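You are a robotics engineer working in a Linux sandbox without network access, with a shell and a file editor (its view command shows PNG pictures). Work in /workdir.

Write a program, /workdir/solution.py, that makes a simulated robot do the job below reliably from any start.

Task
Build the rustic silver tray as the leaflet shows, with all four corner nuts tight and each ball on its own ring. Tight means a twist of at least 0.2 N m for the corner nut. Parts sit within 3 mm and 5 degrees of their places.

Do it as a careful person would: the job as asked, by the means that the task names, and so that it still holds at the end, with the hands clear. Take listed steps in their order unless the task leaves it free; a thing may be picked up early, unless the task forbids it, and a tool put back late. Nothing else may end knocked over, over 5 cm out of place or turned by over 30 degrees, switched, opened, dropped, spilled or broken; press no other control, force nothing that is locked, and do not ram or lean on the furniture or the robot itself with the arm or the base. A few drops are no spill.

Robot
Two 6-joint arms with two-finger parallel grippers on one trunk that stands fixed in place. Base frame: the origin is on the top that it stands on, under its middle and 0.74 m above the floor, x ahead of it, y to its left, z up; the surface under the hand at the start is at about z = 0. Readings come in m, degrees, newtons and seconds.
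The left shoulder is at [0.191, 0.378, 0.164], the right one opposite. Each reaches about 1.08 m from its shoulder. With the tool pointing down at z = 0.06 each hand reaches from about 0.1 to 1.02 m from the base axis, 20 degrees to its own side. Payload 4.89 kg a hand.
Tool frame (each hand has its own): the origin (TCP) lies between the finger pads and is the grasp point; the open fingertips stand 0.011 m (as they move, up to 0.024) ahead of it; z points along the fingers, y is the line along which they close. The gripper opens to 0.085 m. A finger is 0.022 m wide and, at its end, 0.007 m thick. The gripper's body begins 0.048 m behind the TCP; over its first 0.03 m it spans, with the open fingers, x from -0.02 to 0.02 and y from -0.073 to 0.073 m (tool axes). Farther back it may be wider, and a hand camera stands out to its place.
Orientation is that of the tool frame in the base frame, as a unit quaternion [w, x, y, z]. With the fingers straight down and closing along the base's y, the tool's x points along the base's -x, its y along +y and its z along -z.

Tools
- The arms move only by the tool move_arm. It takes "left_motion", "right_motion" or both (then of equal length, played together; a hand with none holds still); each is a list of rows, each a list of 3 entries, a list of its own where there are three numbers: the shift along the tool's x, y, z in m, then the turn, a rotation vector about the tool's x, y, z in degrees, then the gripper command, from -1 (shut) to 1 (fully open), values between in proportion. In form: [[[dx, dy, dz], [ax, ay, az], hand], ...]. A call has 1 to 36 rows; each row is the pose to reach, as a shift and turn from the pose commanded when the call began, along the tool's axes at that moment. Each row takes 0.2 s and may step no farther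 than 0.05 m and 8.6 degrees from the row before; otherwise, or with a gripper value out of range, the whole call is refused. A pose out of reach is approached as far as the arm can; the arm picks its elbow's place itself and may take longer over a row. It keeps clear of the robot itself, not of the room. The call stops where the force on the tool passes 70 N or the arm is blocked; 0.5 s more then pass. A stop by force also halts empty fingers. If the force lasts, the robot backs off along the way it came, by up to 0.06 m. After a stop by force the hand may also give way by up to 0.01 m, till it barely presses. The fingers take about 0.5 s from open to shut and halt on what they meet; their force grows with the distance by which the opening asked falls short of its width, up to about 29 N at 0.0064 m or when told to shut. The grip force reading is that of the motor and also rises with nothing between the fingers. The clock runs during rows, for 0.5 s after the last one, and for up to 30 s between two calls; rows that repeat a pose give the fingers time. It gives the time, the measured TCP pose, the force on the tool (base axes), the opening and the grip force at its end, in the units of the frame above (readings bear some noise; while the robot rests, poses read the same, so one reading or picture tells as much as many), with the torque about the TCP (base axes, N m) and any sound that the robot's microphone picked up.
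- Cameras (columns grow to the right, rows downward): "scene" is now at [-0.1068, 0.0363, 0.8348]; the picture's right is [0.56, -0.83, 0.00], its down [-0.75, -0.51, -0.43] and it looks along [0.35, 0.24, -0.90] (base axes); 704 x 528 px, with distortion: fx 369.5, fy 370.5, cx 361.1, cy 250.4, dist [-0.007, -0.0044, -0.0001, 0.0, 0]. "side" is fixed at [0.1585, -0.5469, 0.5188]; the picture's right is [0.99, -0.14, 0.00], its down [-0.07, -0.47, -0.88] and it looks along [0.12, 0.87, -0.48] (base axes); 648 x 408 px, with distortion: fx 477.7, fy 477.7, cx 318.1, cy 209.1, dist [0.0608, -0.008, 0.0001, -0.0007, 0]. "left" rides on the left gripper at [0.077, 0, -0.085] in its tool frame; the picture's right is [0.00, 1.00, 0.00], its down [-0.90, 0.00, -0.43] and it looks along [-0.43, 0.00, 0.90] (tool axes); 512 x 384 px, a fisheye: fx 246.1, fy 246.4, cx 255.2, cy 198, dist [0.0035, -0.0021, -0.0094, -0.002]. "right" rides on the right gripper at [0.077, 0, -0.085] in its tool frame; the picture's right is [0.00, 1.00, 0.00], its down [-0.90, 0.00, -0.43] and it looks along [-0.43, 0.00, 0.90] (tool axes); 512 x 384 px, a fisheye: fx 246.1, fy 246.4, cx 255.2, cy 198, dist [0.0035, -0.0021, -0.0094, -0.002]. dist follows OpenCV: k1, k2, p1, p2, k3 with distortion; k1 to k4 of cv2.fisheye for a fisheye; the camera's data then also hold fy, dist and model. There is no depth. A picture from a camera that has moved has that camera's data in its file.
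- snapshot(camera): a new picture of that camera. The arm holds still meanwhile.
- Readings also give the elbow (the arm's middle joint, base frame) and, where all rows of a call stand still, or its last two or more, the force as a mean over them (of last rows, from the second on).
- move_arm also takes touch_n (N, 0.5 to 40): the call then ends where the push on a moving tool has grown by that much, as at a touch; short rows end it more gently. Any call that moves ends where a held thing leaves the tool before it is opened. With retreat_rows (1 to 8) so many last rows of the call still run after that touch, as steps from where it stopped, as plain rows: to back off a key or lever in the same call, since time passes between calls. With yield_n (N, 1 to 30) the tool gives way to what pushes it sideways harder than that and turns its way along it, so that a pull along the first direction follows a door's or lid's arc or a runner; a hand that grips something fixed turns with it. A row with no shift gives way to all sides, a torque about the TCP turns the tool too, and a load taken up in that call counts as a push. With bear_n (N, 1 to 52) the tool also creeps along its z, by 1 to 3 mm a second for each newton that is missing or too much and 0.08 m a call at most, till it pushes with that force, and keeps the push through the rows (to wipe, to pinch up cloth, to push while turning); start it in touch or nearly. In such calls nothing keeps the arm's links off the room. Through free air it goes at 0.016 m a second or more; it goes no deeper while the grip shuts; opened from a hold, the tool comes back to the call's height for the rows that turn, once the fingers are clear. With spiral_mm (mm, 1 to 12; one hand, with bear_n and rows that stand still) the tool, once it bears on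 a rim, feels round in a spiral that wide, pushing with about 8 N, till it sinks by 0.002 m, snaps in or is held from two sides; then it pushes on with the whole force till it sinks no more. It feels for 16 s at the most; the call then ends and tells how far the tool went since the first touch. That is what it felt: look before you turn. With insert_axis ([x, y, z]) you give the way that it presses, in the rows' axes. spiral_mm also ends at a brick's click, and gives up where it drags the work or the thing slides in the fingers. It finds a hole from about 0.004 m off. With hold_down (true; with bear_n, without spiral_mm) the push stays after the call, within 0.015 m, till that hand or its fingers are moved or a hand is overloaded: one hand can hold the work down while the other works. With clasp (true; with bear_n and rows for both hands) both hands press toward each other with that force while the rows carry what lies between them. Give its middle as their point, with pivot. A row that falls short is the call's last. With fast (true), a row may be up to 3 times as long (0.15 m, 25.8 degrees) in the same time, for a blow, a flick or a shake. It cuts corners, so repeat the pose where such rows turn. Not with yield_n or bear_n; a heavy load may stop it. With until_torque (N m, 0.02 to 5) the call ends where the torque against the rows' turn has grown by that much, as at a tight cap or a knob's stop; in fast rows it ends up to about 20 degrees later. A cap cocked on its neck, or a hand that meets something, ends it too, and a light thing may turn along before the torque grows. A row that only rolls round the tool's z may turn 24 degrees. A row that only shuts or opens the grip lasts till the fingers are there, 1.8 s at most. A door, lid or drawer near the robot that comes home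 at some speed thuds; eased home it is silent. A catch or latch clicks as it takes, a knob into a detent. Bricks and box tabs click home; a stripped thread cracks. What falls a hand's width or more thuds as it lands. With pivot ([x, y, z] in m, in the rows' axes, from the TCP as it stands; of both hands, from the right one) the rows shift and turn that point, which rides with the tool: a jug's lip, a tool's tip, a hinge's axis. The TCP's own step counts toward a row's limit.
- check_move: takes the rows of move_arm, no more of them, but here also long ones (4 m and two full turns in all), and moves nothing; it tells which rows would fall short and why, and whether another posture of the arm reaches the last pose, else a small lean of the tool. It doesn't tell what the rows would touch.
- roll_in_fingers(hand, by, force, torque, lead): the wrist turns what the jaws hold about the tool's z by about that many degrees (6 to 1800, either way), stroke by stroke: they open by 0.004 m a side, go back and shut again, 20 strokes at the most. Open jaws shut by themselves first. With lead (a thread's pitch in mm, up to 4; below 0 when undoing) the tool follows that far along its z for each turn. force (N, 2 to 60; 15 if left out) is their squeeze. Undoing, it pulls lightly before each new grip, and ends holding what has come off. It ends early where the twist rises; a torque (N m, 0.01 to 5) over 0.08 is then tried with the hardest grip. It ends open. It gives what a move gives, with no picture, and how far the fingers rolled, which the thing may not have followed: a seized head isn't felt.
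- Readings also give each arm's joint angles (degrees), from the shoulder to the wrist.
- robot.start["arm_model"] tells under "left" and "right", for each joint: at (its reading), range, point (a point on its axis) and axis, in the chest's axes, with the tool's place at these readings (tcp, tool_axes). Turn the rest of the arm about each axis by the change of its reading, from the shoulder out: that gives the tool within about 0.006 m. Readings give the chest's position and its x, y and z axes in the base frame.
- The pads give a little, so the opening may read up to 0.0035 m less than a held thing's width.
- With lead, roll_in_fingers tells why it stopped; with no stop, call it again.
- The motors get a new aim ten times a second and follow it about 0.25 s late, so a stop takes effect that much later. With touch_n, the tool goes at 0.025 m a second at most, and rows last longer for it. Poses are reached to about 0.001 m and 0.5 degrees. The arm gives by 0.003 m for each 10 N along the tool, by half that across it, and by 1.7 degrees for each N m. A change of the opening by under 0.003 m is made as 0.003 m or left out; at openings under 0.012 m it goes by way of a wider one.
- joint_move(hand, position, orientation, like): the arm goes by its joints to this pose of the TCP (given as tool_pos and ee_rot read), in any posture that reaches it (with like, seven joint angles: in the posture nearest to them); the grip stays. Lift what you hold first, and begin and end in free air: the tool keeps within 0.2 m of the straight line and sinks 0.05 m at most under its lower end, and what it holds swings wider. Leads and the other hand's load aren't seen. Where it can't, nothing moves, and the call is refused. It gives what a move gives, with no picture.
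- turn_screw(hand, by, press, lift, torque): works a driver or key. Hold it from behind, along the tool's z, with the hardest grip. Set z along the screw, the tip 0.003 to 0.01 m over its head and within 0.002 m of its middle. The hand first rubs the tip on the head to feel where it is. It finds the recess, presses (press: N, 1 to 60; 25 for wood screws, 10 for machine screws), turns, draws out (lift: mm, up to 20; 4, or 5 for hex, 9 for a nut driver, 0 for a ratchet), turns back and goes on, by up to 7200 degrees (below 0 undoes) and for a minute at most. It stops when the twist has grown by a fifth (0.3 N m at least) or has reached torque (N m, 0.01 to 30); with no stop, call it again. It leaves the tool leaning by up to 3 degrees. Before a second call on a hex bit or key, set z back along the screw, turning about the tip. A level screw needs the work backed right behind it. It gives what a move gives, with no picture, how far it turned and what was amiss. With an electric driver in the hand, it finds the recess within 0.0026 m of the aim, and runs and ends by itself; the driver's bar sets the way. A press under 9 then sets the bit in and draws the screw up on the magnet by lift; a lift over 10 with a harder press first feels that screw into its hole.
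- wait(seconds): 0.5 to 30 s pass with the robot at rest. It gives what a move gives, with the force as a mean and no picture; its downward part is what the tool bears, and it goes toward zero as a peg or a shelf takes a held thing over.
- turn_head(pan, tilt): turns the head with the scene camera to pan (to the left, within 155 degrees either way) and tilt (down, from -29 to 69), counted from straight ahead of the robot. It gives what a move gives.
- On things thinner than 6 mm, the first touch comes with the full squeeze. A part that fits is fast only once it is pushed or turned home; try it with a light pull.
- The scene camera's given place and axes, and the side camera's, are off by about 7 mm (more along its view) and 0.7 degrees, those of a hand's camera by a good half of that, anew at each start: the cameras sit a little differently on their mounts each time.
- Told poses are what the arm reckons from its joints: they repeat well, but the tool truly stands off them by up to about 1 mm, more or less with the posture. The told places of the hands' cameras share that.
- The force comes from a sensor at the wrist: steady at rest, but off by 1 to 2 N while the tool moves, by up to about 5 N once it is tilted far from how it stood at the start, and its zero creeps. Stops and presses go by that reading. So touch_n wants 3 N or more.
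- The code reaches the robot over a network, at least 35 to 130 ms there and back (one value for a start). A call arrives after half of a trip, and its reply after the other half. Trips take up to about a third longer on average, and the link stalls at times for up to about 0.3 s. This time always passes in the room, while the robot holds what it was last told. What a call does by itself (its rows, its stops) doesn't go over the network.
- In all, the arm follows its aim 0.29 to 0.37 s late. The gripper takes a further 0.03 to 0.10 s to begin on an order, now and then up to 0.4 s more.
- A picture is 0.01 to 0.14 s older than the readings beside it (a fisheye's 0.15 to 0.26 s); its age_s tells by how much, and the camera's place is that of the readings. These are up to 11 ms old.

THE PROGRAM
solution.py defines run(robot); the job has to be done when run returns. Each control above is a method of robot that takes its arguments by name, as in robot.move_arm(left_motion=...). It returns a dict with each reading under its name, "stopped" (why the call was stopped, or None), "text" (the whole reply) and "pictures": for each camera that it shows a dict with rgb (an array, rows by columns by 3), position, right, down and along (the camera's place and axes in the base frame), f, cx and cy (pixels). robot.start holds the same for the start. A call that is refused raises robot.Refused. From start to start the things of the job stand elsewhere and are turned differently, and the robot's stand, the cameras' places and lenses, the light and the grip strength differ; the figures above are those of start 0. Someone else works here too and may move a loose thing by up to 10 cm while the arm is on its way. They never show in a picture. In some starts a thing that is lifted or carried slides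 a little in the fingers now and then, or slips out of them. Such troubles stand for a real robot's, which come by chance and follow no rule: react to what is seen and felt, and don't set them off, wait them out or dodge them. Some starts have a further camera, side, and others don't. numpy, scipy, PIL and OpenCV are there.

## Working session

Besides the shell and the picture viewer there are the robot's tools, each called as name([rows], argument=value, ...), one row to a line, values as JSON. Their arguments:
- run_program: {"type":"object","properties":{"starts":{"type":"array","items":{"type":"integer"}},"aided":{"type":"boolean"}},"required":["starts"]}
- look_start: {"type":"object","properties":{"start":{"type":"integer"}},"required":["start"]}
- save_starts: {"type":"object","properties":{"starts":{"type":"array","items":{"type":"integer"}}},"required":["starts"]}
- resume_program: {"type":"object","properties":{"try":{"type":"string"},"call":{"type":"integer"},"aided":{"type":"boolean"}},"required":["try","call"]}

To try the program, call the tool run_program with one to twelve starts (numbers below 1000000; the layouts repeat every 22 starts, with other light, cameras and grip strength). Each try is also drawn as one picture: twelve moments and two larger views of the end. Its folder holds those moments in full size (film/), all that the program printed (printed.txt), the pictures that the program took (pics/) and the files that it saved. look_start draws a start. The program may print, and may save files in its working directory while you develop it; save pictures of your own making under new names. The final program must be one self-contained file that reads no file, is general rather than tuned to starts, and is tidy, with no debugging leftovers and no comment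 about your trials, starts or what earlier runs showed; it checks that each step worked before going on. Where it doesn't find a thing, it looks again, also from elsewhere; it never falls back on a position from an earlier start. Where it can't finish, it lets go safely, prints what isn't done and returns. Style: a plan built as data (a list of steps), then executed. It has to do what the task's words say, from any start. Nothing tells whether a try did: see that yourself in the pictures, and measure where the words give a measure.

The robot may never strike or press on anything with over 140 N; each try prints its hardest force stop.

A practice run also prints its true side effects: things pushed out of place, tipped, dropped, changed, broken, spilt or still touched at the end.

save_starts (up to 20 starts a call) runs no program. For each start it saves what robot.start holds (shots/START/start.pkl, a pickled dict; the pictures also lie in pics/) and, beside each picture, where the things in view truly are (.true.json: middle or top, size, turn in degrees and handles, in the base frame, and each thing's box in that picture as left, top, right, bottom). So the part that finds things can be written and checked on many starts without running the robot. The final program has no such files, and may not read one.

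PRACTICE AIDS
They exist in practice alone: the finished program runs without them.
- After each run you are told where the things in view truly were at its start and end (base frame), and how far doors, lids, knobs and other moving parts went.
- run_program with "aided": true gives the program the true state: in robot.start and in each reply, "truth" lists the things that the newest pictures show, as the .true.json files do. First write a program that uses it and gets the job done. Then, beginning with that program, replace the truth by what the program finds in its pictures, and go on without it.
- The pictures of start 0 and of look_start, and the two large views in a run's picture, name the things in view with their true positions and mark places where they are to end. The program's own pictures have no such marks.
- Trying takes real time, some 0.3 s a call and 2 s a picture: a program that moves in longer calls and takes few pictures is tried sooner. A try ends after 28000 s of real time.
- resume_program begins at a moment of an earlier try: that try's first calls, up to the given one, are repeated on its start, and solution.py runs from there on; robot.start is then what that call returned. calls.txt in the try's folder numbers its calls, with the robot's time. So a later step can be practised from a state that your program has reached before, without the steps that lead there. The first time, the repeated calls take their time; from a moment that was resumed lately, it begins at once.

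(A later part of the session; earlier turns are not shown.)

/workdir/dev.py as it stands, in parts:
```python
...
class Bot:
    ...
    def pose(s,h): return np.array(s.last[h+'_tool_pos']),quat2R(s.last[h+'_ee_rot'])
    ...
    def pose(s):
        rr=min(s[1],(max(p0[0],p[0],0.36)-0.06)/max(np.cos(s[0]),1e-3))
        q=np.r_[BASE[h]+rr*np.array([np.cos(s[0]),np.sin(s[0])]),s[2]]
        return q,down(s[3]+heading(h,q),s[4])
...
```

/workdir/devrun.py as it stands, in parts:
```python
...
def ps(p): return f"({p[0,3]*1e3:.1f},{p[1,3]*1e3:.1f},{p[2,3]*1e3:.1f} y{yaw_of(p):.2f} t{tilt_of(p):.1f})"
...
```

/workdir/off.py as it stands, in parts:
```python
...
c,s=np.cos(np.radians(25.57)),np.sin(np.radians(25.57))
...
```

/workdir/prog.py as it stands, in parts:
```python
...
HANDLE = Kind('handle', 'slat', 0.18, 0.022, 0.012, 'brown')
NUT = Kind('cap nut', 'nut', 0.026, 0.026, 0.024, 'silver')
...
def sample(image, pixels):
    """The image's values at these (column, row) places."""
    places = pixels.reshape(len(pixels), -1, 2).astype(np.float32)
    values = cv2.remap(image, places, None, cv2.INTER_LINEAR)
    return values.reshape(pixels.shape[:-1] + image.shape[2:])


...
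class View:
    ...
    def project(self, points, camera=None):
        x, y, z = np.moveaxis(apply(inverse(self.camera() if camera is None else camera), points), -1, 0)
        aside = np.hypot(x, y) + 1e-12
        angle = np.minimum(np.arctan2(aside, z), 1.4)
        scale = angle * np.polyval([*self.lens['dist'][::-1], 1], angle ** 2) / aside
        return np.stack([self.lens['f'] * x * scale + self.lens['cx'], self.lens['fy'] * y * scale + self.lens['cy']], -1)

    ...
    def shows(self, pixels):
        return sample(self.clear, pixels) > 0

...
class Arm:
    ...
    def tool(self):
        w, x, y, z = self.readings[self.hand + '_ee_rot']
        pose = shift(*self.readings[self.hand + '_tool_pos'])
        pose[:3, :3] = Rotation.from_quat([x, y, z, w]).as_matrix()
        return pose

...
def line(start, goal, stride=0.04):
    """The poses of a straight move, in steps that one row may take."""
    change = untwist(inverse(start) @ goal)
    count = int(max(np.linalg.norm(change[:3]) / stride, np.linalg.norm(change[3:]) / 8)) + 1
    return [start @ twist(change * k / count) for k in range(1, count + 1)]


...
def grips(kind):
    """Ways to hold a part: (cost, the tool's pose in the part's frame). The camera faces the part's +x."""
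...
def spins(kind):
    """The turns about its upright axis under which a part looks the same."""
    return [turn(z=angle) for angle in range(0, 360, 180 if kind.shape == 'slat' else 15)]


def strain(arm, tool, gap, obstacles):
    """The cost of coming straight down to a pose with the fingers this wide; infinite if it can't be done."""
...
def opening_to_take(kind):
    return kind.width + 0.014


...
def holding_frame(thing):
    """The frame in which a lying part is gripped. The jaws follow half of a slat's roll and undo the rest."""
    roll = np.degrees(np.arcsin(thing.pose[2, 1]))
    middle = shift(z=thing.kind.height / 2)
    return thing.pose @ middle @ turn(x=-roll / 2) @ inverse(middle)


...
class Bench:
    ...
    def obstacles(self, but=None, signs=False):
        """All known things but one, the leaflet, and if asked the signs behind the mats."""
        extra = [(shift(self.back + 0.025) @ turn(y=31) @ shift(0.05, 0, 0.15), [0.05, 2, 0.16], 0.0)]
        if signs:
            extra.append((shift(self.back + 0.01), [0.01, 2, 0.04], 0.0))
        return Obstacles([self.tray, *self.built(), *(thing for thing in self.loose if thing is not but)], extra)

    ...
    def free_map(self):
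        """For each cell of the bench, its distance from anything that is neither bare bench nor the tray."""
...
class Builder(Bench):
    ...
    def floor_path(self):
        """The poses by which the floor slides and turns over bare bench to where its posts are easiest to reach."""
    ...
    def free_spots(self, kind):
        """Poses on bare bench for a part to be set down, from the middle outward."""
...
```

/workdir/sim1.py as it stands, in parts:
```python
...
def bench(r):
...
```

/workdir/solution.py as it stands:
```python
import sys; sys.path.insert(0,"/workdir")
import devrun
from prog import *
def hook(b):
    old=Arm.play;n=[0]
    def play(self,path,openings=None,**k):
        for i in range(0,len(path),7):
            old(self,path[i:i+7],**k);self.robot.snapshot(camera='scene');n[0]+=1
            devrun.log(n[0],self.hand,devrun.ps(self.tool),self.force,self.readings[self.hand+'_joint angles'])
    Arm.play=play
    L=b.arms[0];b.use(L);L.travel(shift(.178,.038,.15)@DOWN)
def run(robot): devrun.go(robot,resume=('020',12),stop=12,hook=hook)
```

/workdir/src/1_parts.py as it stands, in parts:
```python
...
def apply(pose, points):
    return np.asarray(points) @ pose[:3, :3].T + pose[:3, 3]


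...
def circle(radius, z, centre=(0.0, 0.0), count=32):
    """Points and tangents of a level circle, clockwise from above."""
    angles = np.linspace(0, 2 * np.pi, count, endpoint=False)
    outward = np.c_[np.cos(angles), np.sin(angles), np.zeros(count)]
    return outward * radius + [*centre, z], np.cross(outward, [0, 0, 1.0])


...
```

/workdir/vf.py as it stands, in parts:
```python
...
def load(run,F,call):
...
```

```bash
cd /workdir && cat src/6_skills.py src/7_plan.py
```

```text
# ---------------------------------------------------------------- handling the parts

LINE_UP_HEIGHT = POST_TOP + 0.006
TOLERANCE = {'slat': 0.0007, 'nut': 0.0005, 'ring': 0.0006, 'ball': 0.002}
THREAD_PITCH, STROKE_GAP, FINAL_TWIST = 0.00125, 0.034, 25
SNUG_TORQUE, TIGHT_TORQUE = 0.14, 0.22


class Builder(Bench):
    """The skills that the plan's steps call on."""

    def post_strain(self, floors):
        """The cost of working on the four posts of a floor at each of these poses."""
        posts = (floors @ np.array([(*post, 0, 1) for post in POSTS]).T)[..., :2, :]
        out = np.min([np.linalg.norm(posts - arm.base[:, None], axis=-2) for arm in self.arms], axis=0)
        return (np.interp(out, [SHOULDER_SWEEP, 0.228, 0.232, 0.28], [5, 3, 1.5, 0]) + 100 * (out < SHOULDER_SWEEP)).sum(axis=-1)

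    def floor_path(self):
        """The poses by which the floor slides and turns over bare bench to where its posts are easiest to reach."""
        steps = np.arange(-16, 17)
        slides = np.array([[shift(x, y) for y in 0.01 * steps] for x in 0.01 * steps])
        poses = slides[:, :, None] @ np.array([self.tray.pose @ turn(z=yaw) for yaw in 6.5 * steps])
        room = margin(self.free_map(), FLOOR, poses)
        toll = 4 * np.maximum(0.02 - room, 0) + 2 * (room < 0.003)
        lengths = 0.03 * np.linalg.norm(np.indices((3, 3, 3)) - 1, axis=0)
        effort = np.full(room.shape, 1e6)
        effort[16, 16, 16] = 0
        for _ in range(80):
            effort = np.minimum(effort, ndimage.grey_erosion(effort, structure=-lengths, mode='nearest') + toll)
        cost = effort + self.post_strain(poses) + 60 * np.maximum(0.026 - room, 0) + 10 * (room < 0.01) + 0.4 * (effort > 0)
        cells = [np.array(np.unravel_index(cost.argmin(), cost.shape))]
        effort = np.pad(effort, 1, constant_values=1e6)
        while (cells[-1] != 16).any():
            x, y, yaw = cells[-1]
            around = effort[x:x + 3, y:y + 3, yaw:yaw + 3] + np.where(lengths > 0, lengths, 1e6)
            cells.append(cells[-1] + np.unravel_index(around.argmin(), around.shape) - 1)
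        return [poses[tuple(cell)] for cell in reversed(cells)]

    def slide_floor(self, path):
        """Takes the floor by a middle peg along the path, as far as one grip allows."""
        obstacles, gap, options = self.obstacles(), PEG.width + 0.012, []
        for arm, peg, spin in itertools.product(self.arms, BARE_PEGS[1:3], spins(PEG)):
            grip = peg.pose @ spin @ shift(z=finger_reach(gap)) @ DOWN
            way = list(itertools.takewhile(lambda tool: arm.leeway(tool) > 0.002, (floor @ grip for floor in path)))
            if len(way) > 1:
                cost = strain(arm, way[0], gap, obstacles) + self.blindness(way[0]) + apart(way[-1], shift(*arm.base))
                options.append((cost - len(way), arm, grip, len(way)))
        if not options:
            raise Trouble('no peg of the floor is within reach')
        _, arm, grip, count = min(options, key=lambda option: option[0])
        self.use(arm).opening = gap
        arm.travel(arm.raised(path[0] @ grip, HOVER_HEIGHT))
        if self.track([arm.look()]) and np.linalg.norm(self.tray.pose[:2] - path[0][:2], axis=0).max() < 0.02:
            arm.settle(shift(z=0.012) @ self.tray.pose @ grip, 0.001)
            arm.lower(shift(z=-0.004) @ self.tray.pose @ grip)
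            arm.set_opening(0.0)
            if abs(arm.gap - PEG.width) < 0.004:
                grip = inverse(self.tray.pose) @ shift(z=0.0005) @ arm.tool
                way = [floor @ grip for floor in path[1:count]]
                arm.play([pose for ends in zip([arm.tool, *way], way) for pose in line(*ends, 0.008)], touch_n=15)
                self.tray = replace(self.tray, pose=arm.tool @ inverse(grip))
            arm.set_opening(gap)
            arm.go(arm.raised(arm.tool, HOVER_HEIGHT))
        self.find_tray(arm)

    def position_floor(self):
        """Moves the floor to where every post is within reach and clear of the arms' shoulders."""
        for _ in range(4):
            path = self.floor_path()
            if len(path) == 1:
                break
            self.slide_floor(path)
        if self.post_strain(self.tray.pose) >= 100:
            raise Trouble('the floor still lies too near an arm')

    def blindness(self, tool):
        """The cost of the pegs that the camera would not see from above this tool pose."""
        x, y, _ = apply(inverse(tool) @ self.tray.pose, [peg.pose[:3, 3] for peg in BARE_PEGS]).T
        return 0.25 * np.sum((x < -0.06) | (x > 0.135) | (abs(y) > 0.2))

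    def route_to_tray(self, thing, place):
        at_goal = self.obstacles(thing)

        def drawback(arm, tool):
            if thing.kind is not NUT:
                return self.blindness(tool)
            first, last = stroke_range(arm, tool, at_goal)
            return self.blindness(tool) + (200 / (last - first) if last - first > 2 * FINAL_TWIST else np.inf)

        return best_route(self.arms, thing, self.tray.pose @ place, self.obstacles(thing, signs=True), at_goal, drawback)

    def free_spots(self, kind):
        """Poses on bare bench for a part to be set down, from the middle outward."""
        free, obstacles = self.free_map(), self.obstacles(signs=True)
        for y, x in itertools.product(sorted(np.arange(-0.5, 0.501, 0.025), key=abs), (0.32, 0.38, 0.26)):
            spot = shift(x, y)
            if margin(free, kind, spot) > 0.025 and obstacles.distance(apply(spot, corners(kind))) > 0.04 \
                    and apart(spot, self.tray.pose) > 0.2 + kind.length / 2:
                yield spot

    def choose(self, kind, place):
        """The best route for a loose part to the place, and None; failing that, one to a spot for the other arm, and that spot."""
        things = self.search(kind)
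        routes = [route for route in (self.route_to_tray(thing, place) for thing in things) if route]
        if routes:
            return min(routes, key=lambda route: route.cost - 2 * route.thing.score), None
        for spot in self.free_spots(kind):
            onward = self.route_to_tray(Thing(kind, spot), place)
            for thing in things if onward and onward.cost < 4 else []:
                route = best_route(self.arms, thing, spot, self.obstacles(thing, signs=True), self.obstacles(thing))
                if route:
                    return route, spot
        self.loose = [thing for thing in self.loose if thing.kind is not kind]
        raise Trouble(f'no arm can bring the {kind.name} to its place')

    def examine(self, route):
        """Looks at a route's thing from aside and from above. Returns whether it lies as the route expects."""
        arm, expected, tool = self.use(route.arm), route.thing, route.taking()
        arm.opening = min(opening_to_take(expected.kind) + 0.02, FULL_GAP)
        above = arm.raised(tool, HOVER_HEIGHT)
        asides = [arm.raised(above @ shift(x, y), HOVER_HEIGHT) for x in (-0.05, 0.0) for y in (0.06, -0.06)]
        aside = max(asides, key=lambda pose: min(arm.leeway(pose), 0.005))
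        arm.travel(aside)
        views = [arm.look()]
        arm.go(above)
        views.append(arm.look())
        self.loose.remove(expected)
        middle = shift(z=expected.kind.height / 2)
        rolls = [middle @ turn(x=roll) @ inverse(middle) for roll in (0, -22, 22)] if expected.kind.shape == 'slat' else [np.eye(4)]
        spread = [0.005, 0.005, 0.005] + ([10, 6, 3] if expected.kind.shape == 'slat' else [0, 0, 0])
        thing = best_fit(expected, rolls, views, spread)
        if not (sure(thing) and all(view.has_colours(thing) for view in views)):
            self.look_round(arm, expected)
            return False
        self.loose.append(thing)
        route.thing = thing
        change = untwist(inverse(expected.pose) @ thing.pose)
        return np.linalg.norm(change[:3]) < 0.006 and np.linalg.norm(change[3:]) < 5

    def grasp(self, route):
        """Takes a route's thing and lifts it."""
        arm, thing, tool = route.arm, route.thing, route.taking()
        arm.opening = opening_to_take(thing.kind)
        ready = shift(z=thing.kind.height + 0.008) @ tool
        arm.settle(ready, 0.0007)
        if arm.lower(tool) and arm.tool[2, 3] > tool[2, 3] + 0.004:
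            raise Trouble(f'the fingers met something on the way down to the {thing.kind.name}')
        arm.set_opening(0.0)
        if abs(arm.gap - thing.kind.width) > 0.004:
            raise Trouble(f'the fingers missed the {thing.kind.name}')
        self.loose.remove(thing)
        self.origin = thing.pose @ route.take_spin
        arm.held = Thing(thing.kind, inverse(route.grip) @ shift(z=tool[2, 3] - arm.tool[2, 3]))
        arm.go(arm.raised(arm.tool, 0.11))
        self.inspect(arm)

    def inspect(self, arm):
        """Checks that the part is still held, and measures how it lies in the fingers. Returns the view past it."""
        kind = arm.held.kind
        if arm.gap < kind.width - 0.004:
            arm.held = None
            raise Trouble(f'the {kind.name} slipped out of the fingers')
        view = arm.look()
        before, slat = arm.held.moved(view.tool), kind.shape == 'slat'
        across = 0.0 if before.score else 1.0
        thing = fit(before, [view], [0.003, 0.002 * across, 0, 0, 0, across * slat])
        arm.held = thing.moved(inverse(view.tool))
        return view.without([thing])

    def line_up(self, arm, place):
        """Brings the held part over its place, just above the height of the posts, as the camera sees both."""
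        kind = arm.held.kind

        def goal():
            return shift(z=LINE_UP_HEIGHT - place[2, 3]) @ self.tray.pose @ place @ inverse(arm.held.pose)

        arm.travel(arm.raised(goal(), 0.17), 0.3 if kind is LONG_SLAT else 0.2)
        views = [self.inspect(arm)]
        if not self.track(views):
            views = [self.find_tray(arm)]
            arm.travel(arm.raised(goal(), 0.17))
        for _ in range(4):
            if arm.leeway(goal()) < -0.005:
                raise Trouble(f'the place of the {kind.name} is out of reach')
            arm.settle(goal(), TOLERANCE[kind.shape], apply(arm.held.pose, anchors(kind)))
            if not self.track(views + [self.inspect(arm)]):
                raise Trouble('the tray has moved')
            if misfit(arm.held.moved(arm.tool), self.tray.pose @ place) < 1.2 * TOLERANCE[kind.shape]:
                break

    def let_go(self, arm):
        """Opens the fingers and rises. Returns the part as it was left."""
        thing = arm.held.moved(arm.tool)
        arm.set_opening(opening_to_leave(thing.kind))
        arm.held = None
        arm.go(arm.raised(arm.tool, HOVER_HEIGHT + 0.02))
        return thing

    def set_down(self, arm, spot):
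        """Leaves the held part on the bench."""
        tool = spot @ inverse(arm.held.pose)
        arm.travel(shift(z=0.03) @ tool, 0.3 if arm.held.kind is LONG_SLAT else 0.2)
        arm.lower(shift(z=-0.004) @ tool)
        self.loose.append(replace(self.let_go(arm), score=0.9))

    def bring(self, kind, place):
        """Gets a part of the kind lined up over the place. Returns the arm that holds it, and the place as turned for it."""
        for _ in range(8):
            route, spot = self.choose(kind, place)
            if self.examine(route):
                self.grasp(route)
                if spot is None:
                    self.line_up(route.arm, place @ route.leave_spin)
                    return route.arm, place @ route.leave_spin
                self.set_down(route.arm, spot @ route.leave_spin)
        raise Trouble(f'the {kind.name} is never where it was last seen')

    def press_home(self, arm, place):
        """Lowers the held part to its place till it touches. Returns how far above the place it stopped."""
        def above():
            return (arm.tool @ arm.held.pose)[2, 3] - (self.tray.pose @ place)[2, 3]

        arm.lower(shift(z=-above() - 0.003) @ arm.tool)
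        return above()

    def confirm(self, arm, kind, place):
        """Checks by sight that a part sits at its place, and notes it as built in or as loose."""
        view = arm.look()
        expected = Thing(kind, self.tray.pose @ place)
        if not self.track([view.without([expected])]):
            view = self.find_tray(arm)
            expected = Thing(kind, self.tray.pose @ place)
        thing = fit(expected, [view], [0.005, 0.005, 0, 0, 0, 2 * (kind.shape == 'slat')])
        if thing.score < 0.3 or misfit(thing, expected.pose) > 0.003:
            raise Trouble(f'the {kind.name} does not sit at its place')
        self.mount(expected)

    def slip_on(self, arm, place):
        """Works the held slat down its posts. Returns whether it got to its place."""
        def height():
            return (arm.tool @ arm.held.pose)[2, 3]

        if arm.lower(shift(z=POST_SHOULDER + 0.003 - height()) @ arm.tool):
            return False
        for _ in range(3):
            radii = np.linspace(0.0025, 0, 24)
            arm.bear([shift(*turn(z=60 * k)[:2, 0] * radius) @ arm.tool for k, radius in enumerate(radii)], 4)
            if height() < POST_SHOULDER - 0.004:
                arm.lower(shift(z=place[2, 3] - 0.002 - height()) @ arm.tool, 8)
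            if height() < place[2, 3] + 0.005:
                return True
        return False

    def stack(self, kind, place):
        """Slips a slat or a handle over two posts."""
        arm, place = self.bring(kind, place)
        for _ in range(4):
            if self.slip_on(arm, place):
                self.let_go(arm)
                return self.confirm(arm, kind, place)
            arm.go(arm.raised(arm.tool, 0.12))
            self.line_up(arm, place)
        raise Trouble(f'the {kind.name} does not go over the posts')

    def seat(self, kind, place):
        """Sets a ring round its peg, or a ball on its ring."""
        arm, place = self.bring(kind, place)
        ready = shift(z=place[2, 3] + 0.012 - LINE_UP_HEIGHT) @ arm.tool
        arm.go(ready)
        arm.settle(ready, TOLERANCE[kind.shape], apply(arm.held.pose, anchors(kind)))
        self.press_home(arm, place)
        self.let_go(arm)
        self.confirm(arm, kind, place)

    def fasten(self, kind, place):
        arm, place = self.bring(kind, place)
        if self.press_home(arm, place) > 0.0098:
            raise Trouble('the cap nut does not go onto the post')
        self.screw(arm, place)
        self.let_go(arm)
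        self.confirm(arm, kind, place)

    def screw(self, arm, place):
        """Turns the held nut down its post, stroke by stroke, till it is tight."""
        nut = arm.tool @ arm.held.pose
        rise = nut[2, 3] - place[2, 3]
        seated = shift(*nut[:2, 3], arm.tool[2, 3] - rise) @ turn(z=yaw_of(arm.tool)) @ DOWN
        first, last = stroke_range(arm, seated, self.obstacles())
        arm.go(shift(z=rise) @ seated @ turn(z=first))
        turned = 0

        def stroke(pace, torque):
            nonlocal turned
            span = last - first - (FINAL_TWIST if torque == TIGHT_TORQUE else 0)
            stopped = arm.play(helix(arm.tool, span, pace), until_torque=torque)
            if arm.gap < NUT.width - 0.004:
                arm.held = None
                raise Trouble('the cap nut slipped out of the fingers')
            turned += span * (not stopped)
            return stopped

        def regrip():
            start = shift(z=max(0.0, rise - THREAD_PITCH * turned / 360)) @ seated @ turn(z=first)
            back = helix(arm.tool, wrap(yaw_of(arm.tool) - yaw_of(start) + 90) - 90, 23)
            arm.play([arm.tool, *back, start, start, start], [STROKE_GAP] * (len(back) + 3) + [0.0])

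        while not stroke(23, SNUG_TORQUE):
            if turned > 9 * 360:
                raise Trouble('the cap nut does not take the thread')
            regrip()
        for _ in range(3):
            regrip()
            if stroke(3, TIGHT_TORQUE):
                arm.play(helix(arm.tool, FINAL_TWIST, 5))
                return
        raise Trouble('the cap nut does not get tight')

    def recover(self):
        """Puts back whatever is held and lifts both hands clear."""
        for arm in self.arms:
            if arm.held is None and arm.tool[2, 3] < 0.13:
                arm.set_opening(max(arm.opening, arm.gap + 0.008))
            arm.go(arm.raised(arm.tool, max(HOVER_HEIGHT, arm.tool[2, 3])))
            if arm.held:
                self.set_down(arm, self.origin)


def stroke_range(arm, tool, obstacles):
    """How far the open fingers can roll backward and forward from this pose on a post."""
    def free(angle):
        rolled = tool @ turn(z=angle)
        return arm.leeway(rolled) > 0.001 and obstacles.distance(apply(rolled, hand_points(STROKE_GAP))) > 0.002

    return [max(itertools.takewhile(free, range(0, 91 * sense, 10 * sense)), key=abs, default=0) for sense in (-1, 1)]


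def helix(tool, angle, pace):
    """The poses by which a hand rolls so far, following a nut along its thread."""
    angles = np.linspace(0, angle, int(abs(angle) / pace) + 2)[1:]
    return [tool @ shift(z=THREAD_PITCH * angle / 360) @ turn(z=angle) for angle in angles]


def anchors(kind):
    """The points of a part that have to meet the tray: a slat's holes, or the middle."""
    return [(*hole, 0) for hole in holes(kind)] if kind.shape == 'slat' else [(0, 0, 0)]


def misfit(thing, place):
    """How far, on the level, a part is from where it belongs."""
    points = anchors(thing.kind)
    return np.linalg.norm((apply(thing.pose, points) - apply(place, points))[:, :2], axis=1).max()


# ---------------------------------------------------------------- the plan

@dataclass
class Step:
    """One step of the job: a skill of the builder, with the kind of part and its place on the floor."""
    title: str
    skill: str
    arguments: tuple = ()


def make_plan():
    plan = [Step('find the parts', 'survey'), Step('lay the floor within reach', 'position_floor')]
    x, y = POSTS[0]
    for layer, kind in enumerate([LONG_SLAT, SHORT_SLAT, LONG_SLAT, HANDLE], 1):
        for count, side in enumerate((1, -1), 1):
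            place = shift(0, side * y) if kind is LONG_SLAT else shift(side * x) @ turn(z=90)
            plan.append(Step(f'layer {layer}: {kind.name} {count}', 'stack', (kind, shift(z=layer * FLOOR.height) @ place)))
    for count, post in enumerate(POSTS, 1):
        plan.append(Step(f'cap nut {count}', 'fasten', (NUT, shift(*post, 5 * FLOOR.height))))
    for count, peg in enumerate(PEGS, 1):
        plan.append(Step(f'ring {count}', 'seat', (RING, shift(*peg, FLOOR.height))))
    for kind, peg in zip([WHITE_BALL, LARGE_BALL, SMALL_BALL, GOLD_BALL], PEGS):
        radius = kind.width / 2
        sunk = radius - np.sqrt(radius ** 2 - RING_BORE ** 2)
        plan.append(Step(kind.name, 'seat', (kind, shift(*peg, FLOOR.height + RING.height - sunk))))
    return plan


ATTEMPTS = 4


def carry_out(builder, step):
    """Tries a step a few times. Returns whether it was done."""
    for _ in range(ATTEMPTS):
        try:
            getattr(builder, step.skill)(*step.arguments)
            print('done:', step.title)
            return True
        except Trouble as trouble:
            print(f'{step.title}: {trouble}')
            builder.recover()
    return False


def run(robot):
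    builder, plan = Builder(robot), make_plan()
    for index, step in enumerate(plan):
        if not carry_out(builder, step):
            print('not done:', '; '.join(left.title for left in plan[index:]))
            return
    print('the tray is built')
```

```bash
cd /workdir && cat devrun.py st.sh lg.sh sim1.py off.py vf.py build.py; ls runs | tail -30
```

```text
"""dev wrapper: tracing, state snapshots for resume"""
import sys,pickle,glob,time,traceback,os
import prog as P
from prog import *
np.set_printoptions(precision=2,suppress=True,linewidth=200)
class Proxy:
    def __init__(s,r): s.r=r;s.n=0;s.start=r.start;s.Refused=r.Refused
    def __getattr__(s,k):
        if k.startswith('__'): raise AttributeError(k)
        f=getattr(s.r,k)
        def g(*a,**kw):
            s.n+=1;r=f(*a,**kw)
            if 'sound' in r['text'] or 'hear' in r['text']: log('  SOUND',[l for l in r['text'].split('\n') if 'sound' in l or 'hear' in l])
            if 'until_torque' in kw and r['stopped']: log('  torque stop',kw['until_torque'],r['stopped'][:60],r['left_moment'],r['right_moment'])
            elif r['stopped'] and 'as was asked' not in r['stopped']: log('  STOP',r['stopped'][:150])
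            return r
        return g
    def __getstate__(s): return {'n':s.n}
LOG=[];RB=[None];FITS=[]
def log(*a): LOG.append(f'[{RB[0].n}] '+' '.join(map(str,a)))
def ps(p): return f"({p[0,3]*1e3:.1f},{p[1,3]*1e3:.1f},{p[2,3]*1e3:.1f} y{yaw_of(p):.2f} t{tilt_of(p):.1f})"
def tw(p): return untwist(p)*[1e3,1e3,1e3,1,1,1]
def wrapm(cls,name,fn):
    old=getattr(cls,name)
    def new(self,*a,**k):
        r=old(self,*a,**k);fn(self,r,*a,**k);return r
    setattr(cls,name,new)
def looked(s,v): v.call=RB[0].n
wrapm(Arm,'look',looked)
_fit=P.fit
def fit2(thing,views,spread,*a,**k):
    r=_fit(thing,views,spread,*a,**k)
    if sys._getframe(1).f_code.co_name!='detect':
        for v in views: FITS.append((v.call,v.mount.copy(),v.tool,np.packbits(v.clear),r.kind.name,r.pose,r.score,[(m.kind.name,m.pose) for m in r.marks],sys._getframe(1).f_code.co_name))
    return r
P.fit=fit2
wrapm(Bench,'survey',lambda s,r:log('survey back %.3f'%s.back,ps(s.tray.pose),'\n'+'\n'.join(f'   {k.name}: '+' '.join(f'{ps(t.pose)}{t.score:.2f}' for t in s.loose if t.kind is k) for k in KIT)))
wrapm(Bench,'calibrate',lambda s,r,a:log('calib',a.hand,a.mount*[1e3,1e3,1e3,1,1,1],ps(s.tray.pose),'%.2f'%s.tray.score))
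wrapm(Bench,'track',lambda s,r,v,*a:log('  track',r,len(v),ps(s.tray.pose),'%.2f'%s.tray.score))
wrapm(Bench,'note',lambda s,r,v,k,*a:len(k)<9 and log('  note',[(t.kind.name,ps(t.pose),round(t.score,2)) for t in r]))
wrapm(Builder,'floor_path',lambda s,r:log('path',len(r),ps(r[0]),ps(r[-1]),'strain %.2f -> %.2f'%(s.post_strain(r[0]),s.post_strain(r[-1]))))
wrapm(Builder,'choose',lambda s,r,k,p:log('choose',k.name,r[0].arm.hand,'cost %.2f'%r[0].cost,ps(r[0].thing.pose),'tool',ps(r[0].taking()),'->',ps(s.tray.pose@p@r[0].leave_spin@r[0].grip) if r[1] is None else 'RELAY '+ps(r[1])))
wrapm(Builder,'examine',lambda s,r,ro:log('  examine',r,ps(ro.thing.pose),'%.2f'%ro.thing.score))
wrapm(Builder,'inspect',lambda s,r,a:log('  held',tw(a.held.pose@turn(x=180)),'%.2f'%a.held.score,'gap',a.gap))
wrapm(Builder,'press_home',lambda s,r,a,p:log('  pressed %.1f'%(r*1e3),a.force,a.readings['stopped'],'misfit %.2f'%(1e3*_mis(a.held.moved(a.tool),s.tray.pose@p))))
wrapm(Arm,'lower',lambda s,r,g,*a:r and log('  touch',ps(s.tool),'dz %.1f'%(1e3*(s.tool[2,3]-g[2,3]))))
def hz(a): return 'held z %.1f'%(1e3*(a.tool@a.held.pose)[2,3]) if a.held else ''
def ft(a): return f"grip {a.readings[a.hand+'_gripper_force']} F{a.force} M{np.array(a.readings[a.hand+'_moment'])} gap {a.gap}"
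wrapm(Arm,'bear',lambda s,r,*a:log('  bear',hz(s),ft(s)))
wrapm(Builder,'slip_on',lambda s,r,a,p:log('  slip_on',r,hz(a),ft(a)))
wrapm(Builder,'screw',lambda s,r,a,p:log('  screwed',hz(a),ft(a)))
_mis=P.misfit
def mis(t,p):
    r=_mis(t,p);log('  misfit %.2f'%(r*1e3),sys._getframe(1).f_code.co_name,'%.2f'%t.score,tw(inverse(p)@t.pose));return r
P.misfit=mis
KINDS={k.name:k for k in vars(P).values() if isinstance(k,Kind)}
P.Kind.__reduce__=lambda k:(kind_named,(k.name,))
def kind_named(n): return KINDS[n]
def go(robot,resume=None,stop=None,hook=None):
    rb=RB[0]=Proxy(robot);plan=make_plan();first=0
    P.print=lambda *a:(log('##',*a),(isinstance(a[0],str) and ': ' in a[0]) and print(rb.n,*a))
    if resume:
        first=resume[1];b=pickle.load(open(glob.glob(f'/workdir/runs/{resume[0]}*/state{first}.pkl')[0],'rb'));rb.n=b.arms[0].robot.n
        for a in b.arms: a.robot=rb
        for v in b.overviews: v.tones=v.tones.astype(np.float32)
        b.arms[0].readings.update({k:v for k,v in robot.start.items() if k in b.arms[0].readings})
    else: b=Builder(rb)
    t0=time.time()
    try:
        if hook: hook(b)
        for i,st in list(enumerate(plan))[first:stop]:
            log('== step',i,st.title,'clock',b.arms[0].readings['clock'],'real %.0f'%(time.time()-t0))
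            if not carry_out(b,st): print('FAILED at',i,st.title);break
            b.arms[0].readings.pop('pictures',None)
            for v in b.overviews: v.tones=v.tones.astype(np.float32)
            keep=[(v.image,v.tones,v.lens) for v in b.overviews]
            for v in b.overviews: v.image=None;v.tones=v.tones.astype(np.float16);v.lens={k:x for k,x in v.lens.items() if k!='rgb'}
            if os.environ.get('NOSTATE') is None and i>0: pickle.dump(b,open(f'state{i+1}.pkl','wb'))
            for v,k in zip(b.overviews,keep): v.image,v.tones,v.lens=k
    except Exception: print(traceback.format_exc()[-1500:])
    finally:
        print('real %.0f'%(time.time()-t0));open('log.txt','w').write('\n'.join(LOG));pickle.dump(FITS,open('fits.pkl','wb'))
#!/bin/bash
# st.sh "args of devrun.go"
cd /workdir; python3 build.py
printf 'import sys; sys.path.insert(0,"/workdir")\nimport devrun\ndef run(robot): devrun.go(robot,%s)\n' "$1" > solution.py
#!/bin/bash
# lg.sh RUN [from-regex]
sed -n "/${2:-.}/,\$p" /workdir/runs/$1*/log.txt | grep -v "track True" | sed 's/stopped in row.*(\(left\|right\) hand)[^[]*//; s/stopped in row [0-9]* //' | cut -c1-${3:-165}
"""offline: survey cache + plan feasibility"""
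import sys,pickle,os,time
from off import *
import devrun
from devrun import ps
class FR:
    start={**pickle.load(open('shots/16/start.pkl','rb')),'arm_model':{'left':{'point':[[.06,.42]]},'right':{'point':[[.06,-.42]]}}};n=0
devrun.RB[0]=FR
def bench(r):
    b=Builder(FR);fs=pics(r[5:]);b.overviews=[v for v in map(mkview,fs) if v.tool[2,3]>.27]
    c=r+'/cache.pkl'
    if not os.path.exists(c):
        fl=[f for v in b.overviews for f in detect(v,Thing(FLOOR,shift(*v.tool[:2,3]),marks=BARE_PEGS),.2)]
        b.tray=distinct(fl)[0];seen=[]
        for v in b.overviews: seen+=b.note(v,KIT,v.tool[:2,3],.23)
        ends=[abs(t.pose[0,0])*.14+t.pose[0,3] for t in seen if t.kind is LONG_SLAT];b.back=np.median(ends)+.012
        seen=distinct(t for t in seen if t.pose[0,3]<b.back+.01)
        b.loose=[t for k,n in KIT.items() for t in [t for t in seen if t.kind is k][:n]]
        pickle.dump((b.tray,b.back,b.loose),open(c,'wb'))
    b.tray,b.back,b.loose=pickle.load(open(c,'rb'));return b
if __name__=='__main__':
  ims=[]
  for r in sorted(glob.glob('runs/008_*')):
    if len(sys.argv)>1 and r.split('start')[1] not in sys.argv[1:]: continue
    b=bench(r);t0=time.time();path=b.floor_path();t1=time.time()-t0;fm=b.free_map()
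    print(r[9:],'back %.3f'%b.back,len(b.loose),ps(path[0]),'->',ps(path[-1]),len(path),'strain %.1f'%b.post_strain(path[-1]),'room %.3f min %.3f'%(margin(fm,FLOOR,path[-1]),margin(fm,FLOOR,np.array(path[1:] or path)).min()),'%.1fs'%t1)
    b.tray=replace(b.tray,pose=path[-1]);out=[]
    for st in make_plan()[2:]:
        k,pl=st.arguments;t0=time.time()
        if not any(t.kind is k for t in b.loose): out.append('none');continue
        try: ro,spot=b.choose(k,pl)
        except Trouble: out.append('FAIL');continue
        s=ro.arm.hand[0]+'%.1f'%ro.cost
        b.loose.remove(ro.thing)
        if spot is not None:
            ro=b.route_to_tray(Thing(k,spot),pl);s+='>'+ro.arm.hand[0]+'%.1f'%ro.cost
        if k is NUT:
            f,l=stroke_range(ro.arm,b.tray.pose@pl@ro.leave_spin@ro.grip,b.obstacles());s+=f'({l-f},{time.time()-t0:.0f}s)'
        out.append(s);b.mount(Thing(k,b.tray.pose@pl))
    print('   ',' '.join(out),flush=True)
"""offline helpers"""
import json,glob,cv2,numpy as np
from prog import *
import prog as P
from dev import loadpic
from montage import montage
np.set_printoptions(precision=2,suppress=True,linewidth=200)
c,s=np.cos(np.radians(25.57)),np.sin(np.radians(25.57))
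CAM=np.eye(4);CAM[:3,:3]=np.array([[0,1,0],[-c,0,-s],[-s,0,c]]).T;CAM[:3,3]=[.077,0,-.085]
def mkview(f,gap=0.085,mount=None):
    p=loadpic(f);T=np.eye(4);T[:3,:3]=np.array([p['right'],p['down'],p['along']]).T;T[:3,3]=p['position']
    return View(p,T@inverse(CAM),gap,np.zeros(6) if mount is None else mount)
def pics(run): return [f for f in sorted(glob.glob(f'runs/{run}/pics/*.png'),key=lambda f:int(f.split('/')[-1].split('_')[0])) if '/000_' not in f]
def draw(v,things,k=2,mask=True,label=True):
    im=cv2.resize(v.lens['rgb'][...,::-1],None,fx=k,fy=k,interpolation=cv2.INTER_CUBIC)
    if mask:
        cs,_=cv2.findContours(cv2.resize(v.clear,None,fx=k,fy=k,interpolation=0),cv2.RETR_LIST,cv2.CHAIN_APPROX_SIMPLE);cv2.drawContours(im,cs,-1,(255,128,0),1)
    for t in things:
        for p,_,_ in v.outline(t):
            for u in (v.project(apply(t.pose,p))+.5)*k-.5: cv2.circle(im,(int(round(u[0])),int(round(u[1]))),1 if k>2 else 0,(0,0,255),-1)
        u=v.project(t.pose[:3,3])*k
        if label: cv2.putText(im,f'{t.kind.name[:5]} {t.score:.2f}',(int(u[0])-25,int(u[1])),0,0.4,(0,255,0),1)
    return im
ALL=[FLOOR,LONG_SLAT,SHORT_SLAT,HANDLE,NUT,RING,WHITE_BALL,LARGE_BALL,SMALL_BALL,GOLD_BALL]
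"""vf.py RUN "[calls]" cols width [crop x0,y0,x1,y1] [raw] : draws the logged fits"""
import sys,pickle
from off import *
import devrun
run=sorted(glob.glob(f'runs/{sys.argv[1]}*'))[0]
F=pickle.load(open(run+'/fits.pkl','rb'))
def picfile(run,call):
    sn=[int(l.split()[0]) for l in open(run+'/calls.txt') if 'snapshot' in l];fs=pics(run[5:])
    return dict(zip(sn[::-1],fs[::-1]))[call]
def load(run,F,call):
    fs=[f for f in F if f[0]==call]
    p=loadpic(picfile(run,call))
    if not fs: return mkview(picfile(run,call)),[]
    v=View(p,fs[-1][2],0.022,fs[-1][1]);v.clear=np.unpackbits(fs[-1][3])[:v.clear.size].reshape(v.clear.shape)
    K=devrun.KINDS
    th={}
    for f in fs: th.setdefault((f[4],f[8]),Thing(K[f[4]],f[5],f[6],tuple(Thing(K[n],q) for n,q in f[7])))
    return v,list(th.values())
if __name__=='__main__':
    calls=eval(sys.argv[2]);cols=int(sys.argv[3]);w=int(sys.argv[4])
    crop=eval(sys.argv[5]) if len(sys.argv)>5 else None
    ims=[]
    for c in calls:
        v,th=load(run,F,c);k=4 if crop else 2
        im=draw(v,th if len(sys.argv)<7 else [],k,mask=len(sys.argv)<7)
        if crop: im=im[crop[1]*k:crop[3]*k,crop[0]*k:crop[2]*k]
        ims.append(im)
    montage(ims,'v/m1.png',cols,w,[str(c) for c in calls])
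import glob,sys
txt=''.join(open(f).read() for f in sorted(glob.glob('/workdir/src/[0-9]_*.py')))
open('/workdir/prog.py','w').write(txt)
if len(sys.argv)>1: open('/workdir/solution.py','w').write(txt)
002_start0
003_start0
004_start0
005_start0
006_start0
008_start10
008_start14
008_start15
008_start16
008_start17
008_start18
008_start28
008_start3
008_start7
008_start8
009_start16
010_start16
011_start16
012_start5
013_start16
014_start16
015_start16
016_start16
017_start16
018_start16
019_start16
020_start16
021_start16
```

View /workdir/start0/pics/000_scene.png

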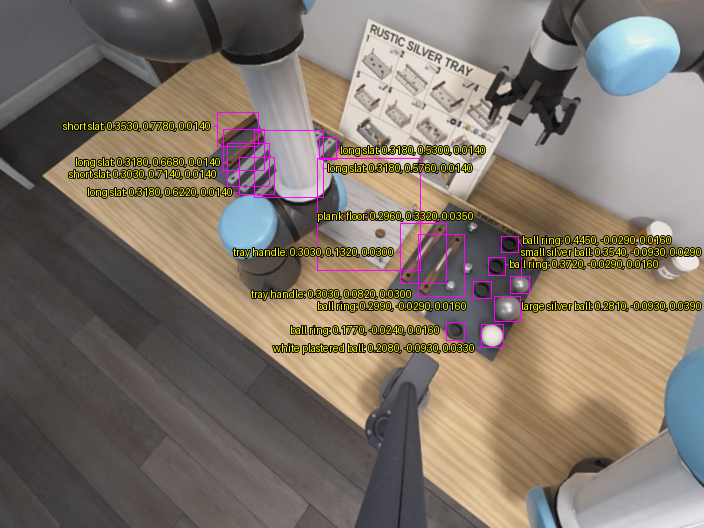

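```bash
cd /workdir && python3 build.py && cat > t8.py <<'E'
from sim1 import *
for r in ['runs/008_start%s'%s for s in sys.argv[1:]]:
    b=bench(r);path=b.floor_path();b.tray=replace(b.tray,pose=path[-1])
    print(r,'back',b.back,ps(b.tray.pose))
    for t in b.loose:
        if t.kind.shape!='slat' or t.kind is HANDLE:
            ok=[]
            for a in b.arms:
                best=min((c+strain(a,holding_frame(t)@s@g,opening_to_take(t.kind),b.obstacles(t,signs=True)) for c,g in grips(t.kind) for s in spins(t.kind)))
                ok.append('%s %.1f r%.3f'%(a.hand[0],best,np.linalg.norm(t.pose[:2,3]-a.base)))
            print('  ',t.kind.name,ps(t.pose),ok)
    print('  spots',[ps(s) for s in list(b.free_spots(NUT))[:5]])
E
python3 t8.py 10 3 7
```

```text
runs/008_start10 back 0.5164944285400681 (390.8,-213.0,-2.7 y-82.24 t0.0)
   handle (351.1,-418.5,7.1 y0.32 t0.9) ['l 2.9 r0.888', 'r 2.9 r0.291']
   handle (351.2,-468.2,6.8 y-0.01 t1.0) ['l inf r0.935', 'r 3.1 r0.295']
   cap nut (400.9,-521.9,7.2 y-0.00 t0.0) ['l inf r1.002', 'r 0.2 r0.356']
   cap nut (498.9,-508.7,7.6 y-0.00 t0.0) ['l inf r1.027', 'r 0.4 r0.448']
   cap nut (352.8,-515.7,7.5 y-0.00 t0.0) ['l inf r0.980', 'r 0.8 r0.308']
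   cap nut (229.7,-498.7,7.5 y-0.00 t0.0) ['l inf r0.934', 'r inf r0.187']
   ring (419.3,-577.6,7.0 y-0.00 t0.0) ['l inf r1.060', 'r 0.1 r0.392']
   ring (275.6,-578.2,6.8 y-0.00 t0.0) ['l inf r1.021', 'r 0.1 r0.267']
   ring (346.6,-581.0,7.3 y-0.00 t0.0) ['l inf r1.041', 'r 0.1 r0.329']
   ring (490.9,-576.8,7.4 y-0.00 t0.0) ['l inf r1.086', 'r 0.8 r0.459']
   white ball (228.3,-662.8,6.4 y-0.00 t0.0) ['l inf r1.096', 'r 0.0 r0.295']
   large silver ball (330.5,-644.9,6.2 y-0.00 t0.0) ['l inf r1.099', 'r 0.1 r0.352']
   small silver ball (401.5,-644.6,6.7 y-0.00 t0.0) ['l inf r1.118', 'r 0.1 r0.409']
   gold ball (474.9,-644.3,6.2 y-0.00 t0.0) ['l inf r1.142', 'r 0.2 r0.472']
  spots ['(380.0,300.0,0.0 y-0.00 t0.0)', '(320.0,325.0,0.0 y-0.00 t0.0)', '(380.0,325.0,0.0 y-0.00 t0.0)', '(260.0,325.0,0.0 y-0.00 t0.0)', '(320.0,350.0,0.0 y-0.00 t0.0)']
runs/008_start3 back 0.5203348810894942 (419.3,-219.0,-1.9 y85.22 t0.0)
   handle (351.7,-416.9,6.6 y-0.81 t0.3) ['l 2.9 r0.886', 'r 2.9 r0.292']
   handle (354.9,-469.6,7.6 y-0.32 t0.2) ['l 6.5 r0.937', 'r 2.2 r0.299']
   cap nut (246.2,-521.9,7.4 y-0.00 t0.0) ['l inf r0.960', 'r inf r0.212']
   cap nut (449.3,-512.8,7.4 y-0.00 t0.0) ['l inf r1.011', 'r 0.2 r0.400']
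   cap nut (502.3,-521.1,7.5 y-0.00 t0.0) ['l inf r1.040', 'r 0.2 r0.454']
   cap nut (296.7,-527.8,7.5 y-0.00 t0.0) ['l inf r0.977', 'r 0.2 r0.260']
   ring (423.1,-581.1,7.0 y-0.00 t0.0) ['l inf r1.065', 'r 0.1 r0.397']
   ring (350.1,-580.5,7.3 y-0.00 t0.0) ['l inf r1.042', 'r 0.1 r0.332']
   ring (275.8,-578.2,7.0 y-0.00 t0.0) ['l inf r1.021', 'r 0.1 r0.268']
   ring (493.9,-581.1,7.2 y-0.00 t0.0) ['l inf r1.091', 'r 0.7 r0.463']
   white ball (258.8,-643.7,7.2 y-0.00 t0.0) ['l inf r1.082', 'r 0.1 r0.299']
   large silver ball (332.5,-644.4,6.7 y-0.00 t0.0) ['l inf r1.099', 'r 0.1 r0.353']
   small silver ball (405.8,-645.1,6.3 y-0.00 t0.0) ['l inf r1.120', 'r 0.1 r0.413']
   gold ball (479.4,-645.6,6.2 y-0.00 t0.0) ['l inf r1.145', 'r 0.2 r0.476']
  spots ['(380.0,300.0,0.0 y-0.00 t0.0)', '(320.0,325.0,0.0 y-0.00 t0.0)', '(380.0,325.0,0.0 y-0.00 t0.0)', '(320.0,350.0,0.0 y-0.00 t0.0)', '(380.0,350.0,0.0 y-0.00 t0.0)']
runs/008_start7 back 0.4247165625451663 (341.5,353.0,-4.2 y-90.28 t0.0)
   handle (247.7,83.5,9.9 y-0.15 t0.0) ['l 0.9 r0.385', 'r 0.9 r0.537']
   handle (259.5,132.2,4.8 y0.52 t0.4) ['l 5.6 r0.350', 'r 5.6 r0.587']
   cap nut (372.3,82.1,7.2 y-0.00 t0.0) ['l 0.1 r0.460', 'r 0.1 r0.591']
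   cap nut (310.1,30.1,7.2 y-0.00 t0.0) ['l 0.0 r0.463', 'r 0.0 r0.515']
   cap nut (225.8,28.2,7.6 y-0.00 t0.0) ['l 0.9 r0.425', 'r 0.9 r0.478']
   ring (179.2,40.7,7.5 y-0.00 t0.0) ['l 1.5 r0.398', 'r 1.5 r0.476']
   ring (318.7,-26.6,7.3 y-0.00 t0.0) ['l 0.1 r0.516', 'r 0.1 r0.471']
   ring (390.7,-28.2,7.7 y-0.00 t0.0) ['l 0.8 r0.557', 'r 0.8 r0.513']
   ring (208.6,-25.8,6.5 y-0.00 t0.0) ['l 0.1 r0.470', 'r 0.1 r0.421']
   white ball (151.2,-92.7,8.6 y-0.00 t0.0) ['l 0.0 r0.521', 'r 0.0 r0.340']
   large silver ball (226.4,-91.1,9.5 y-0.00 t0.0) ['l 0.1 r0.538', 'r 0.1 r0.369']
   small silver ball (299.0,-93.4,6.9 y-0.00 t0.0) ['l 0.1 r0.566', 'r 0.1 r0.405']
   gold ball (375.1,-90.7,6.8 y-0.00 t0.0) ['l 0.1 r0.600', 'r 0.1 r0.456']
  spots ['(320.0,-175.0,0.0 y-0.00 t0.0)', '(260.0,-175.0,0.0 y-0.00 t0.0)', '(320.0,-200.0,0.0 y-0.00 t0.0)', '(260.0,-200.0,0.0 y-0.00 t0.0)', '(320.0,-225.0,0.0 y-0.00 t0.0)']
```

```bash
cd /workdir && cat > t9.py <<'E'
from sim1 import *
ims=[]
for r in ['runs/008_start%s'%s for s in sys.argv[1:]]:
    b=bench(r);path=b.floor_path();fm=b.free_map()
    cells = np.moveaxis(np.indices((640, 2000)), 0, -1) * .001 + MAP_CORNER
    ground = np.dstack([cells, np.full(cells.shape[:2], .004)])
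    im=np.zeros((640,2000,3),np.uint8);bd=np.full((640,2000),9.)
    for v in b.overviews:
        px=v.project(ground);d=abs(ground[...,1]-v.tool[1,3]);m=v.shows(px)&(d<bd)
        im[m]=sample(v.lens['rgb'],px)[m];bd[m]=d[m]
    im=np.ascontiguousarray(im[...,::-1])
    cs,_=cv2.findContours(cv2.resize((fm>0).astype(np.uint8),None,fx=4,fy=4,interpolation=0),cv2.RETR_LIST,cv2.CHAIN_APPROX_SIMPLE);cv2.drawContours(im,cs,-1,(255,0,0),1)
    def P2(p): return (int((p[1]+1)*1000),int(p[0]*1000))
    c=apply(path[-1],[[.14,.09,0],[-.14,.09,0],[-.14,-.09,0],[.14,-.09,0]]);cv2.polylines(im,[np.array([P2(p) for p in c])],True,(0,0,255),2)
    for a in b.arms:
        for rr in (190,230): cv2.circle(im,P2(a.base),rr,(0,255,0),1)
    cv2.line(im,P2((b.back,-1)),P2((b.back,1)),(0,255,255),1)
    for t in b.loose: cv2.circle(im,P2(t.pose[:2,3]),5,(255,0,255),-1)
    ims.append(im[::-1,::-1][:,100:1900])
cv2.imwrite('v/m1.png',cv2.resize(np.vstack(ims),None,fx=.8,fy=.8,interpolation=cv2.INTER_AREA))
E
python3 t9.py 7 10
```

```text
(no output)
```

View /workdir/v/m1.png

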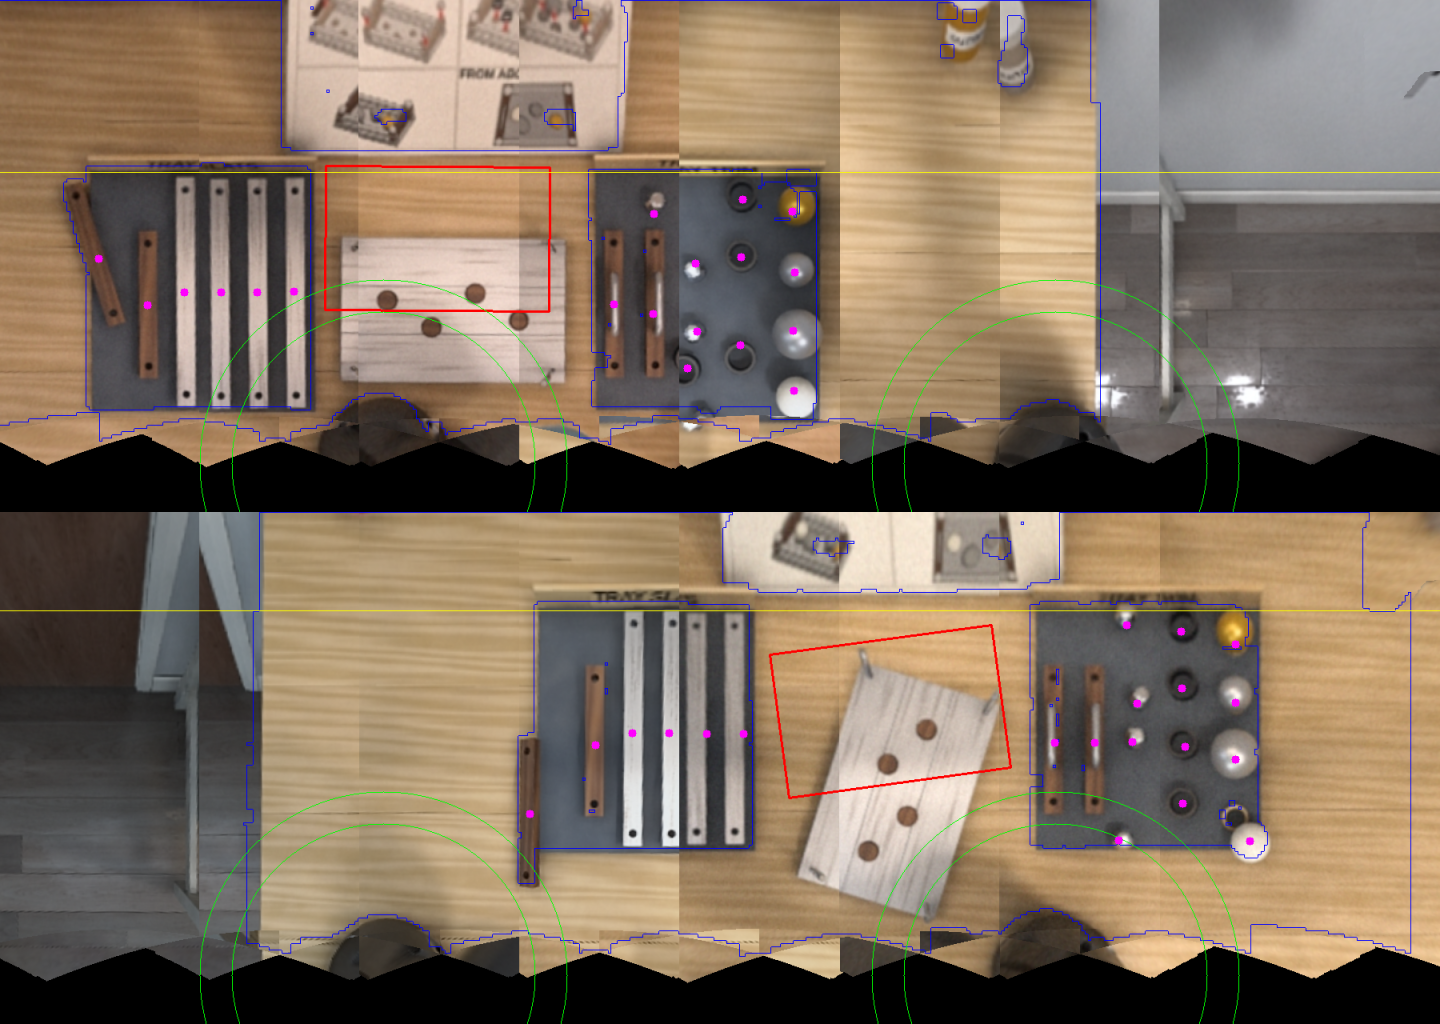

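```bash
cd /workdir && cat > t10.py <<'E'
import json,glob,pickle
for s in range(20):
    T={}
    for f in glob.glob(f'shots/{s}/**/*.true.json',recursive=True):
        d=json.load(open(f));d=d['things'] if isinstance(d,dict) else d
        for t in d: T[(t['name'],tuple(round(x,3) for x in (t.get('middle') or t.get('top'))))]=t
    ls=[k[1][0] for k in T if k[0].startswith('long')]
    fl=[(k[1],T[k].get('turn')) for k in T if 'floor' in k[0]]
    nuts=[k[1][:2] for k in T if 'nut' in k[0]]
    print(s,'back %.3f'%(sorted(ls)[len(ls)//2]+.152) if ls else None,fl,nuts)
E
python3 t10.py 2>&1 | cut -c1-200; ls shots/3 shots/3/* | head -20
```

```text
Traceback (most recent call last):
  File "/workdir/t10.py", line 6, in <module>
    for t in d: T[(t['name'],tuple(round(x,3) for x in (t.get('middle') or t.get('top'))))]=t
                                                        ^^^^^^^^^^^^^^^^^^^^^^^^^^^^^^^
TypeError: 'NoneType' object is not iterable
shots/3/start.pkl

shots/3:
pics
start.pkl

shots/3/pics:
000_left.json
000_left.png
000_left.true.json
000_right.json
000_right.png
000_right.true.json
000_scene.json
000_scene.png
000_scene.true.json
000_side.json
000_side.png
000_side.true.json
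```

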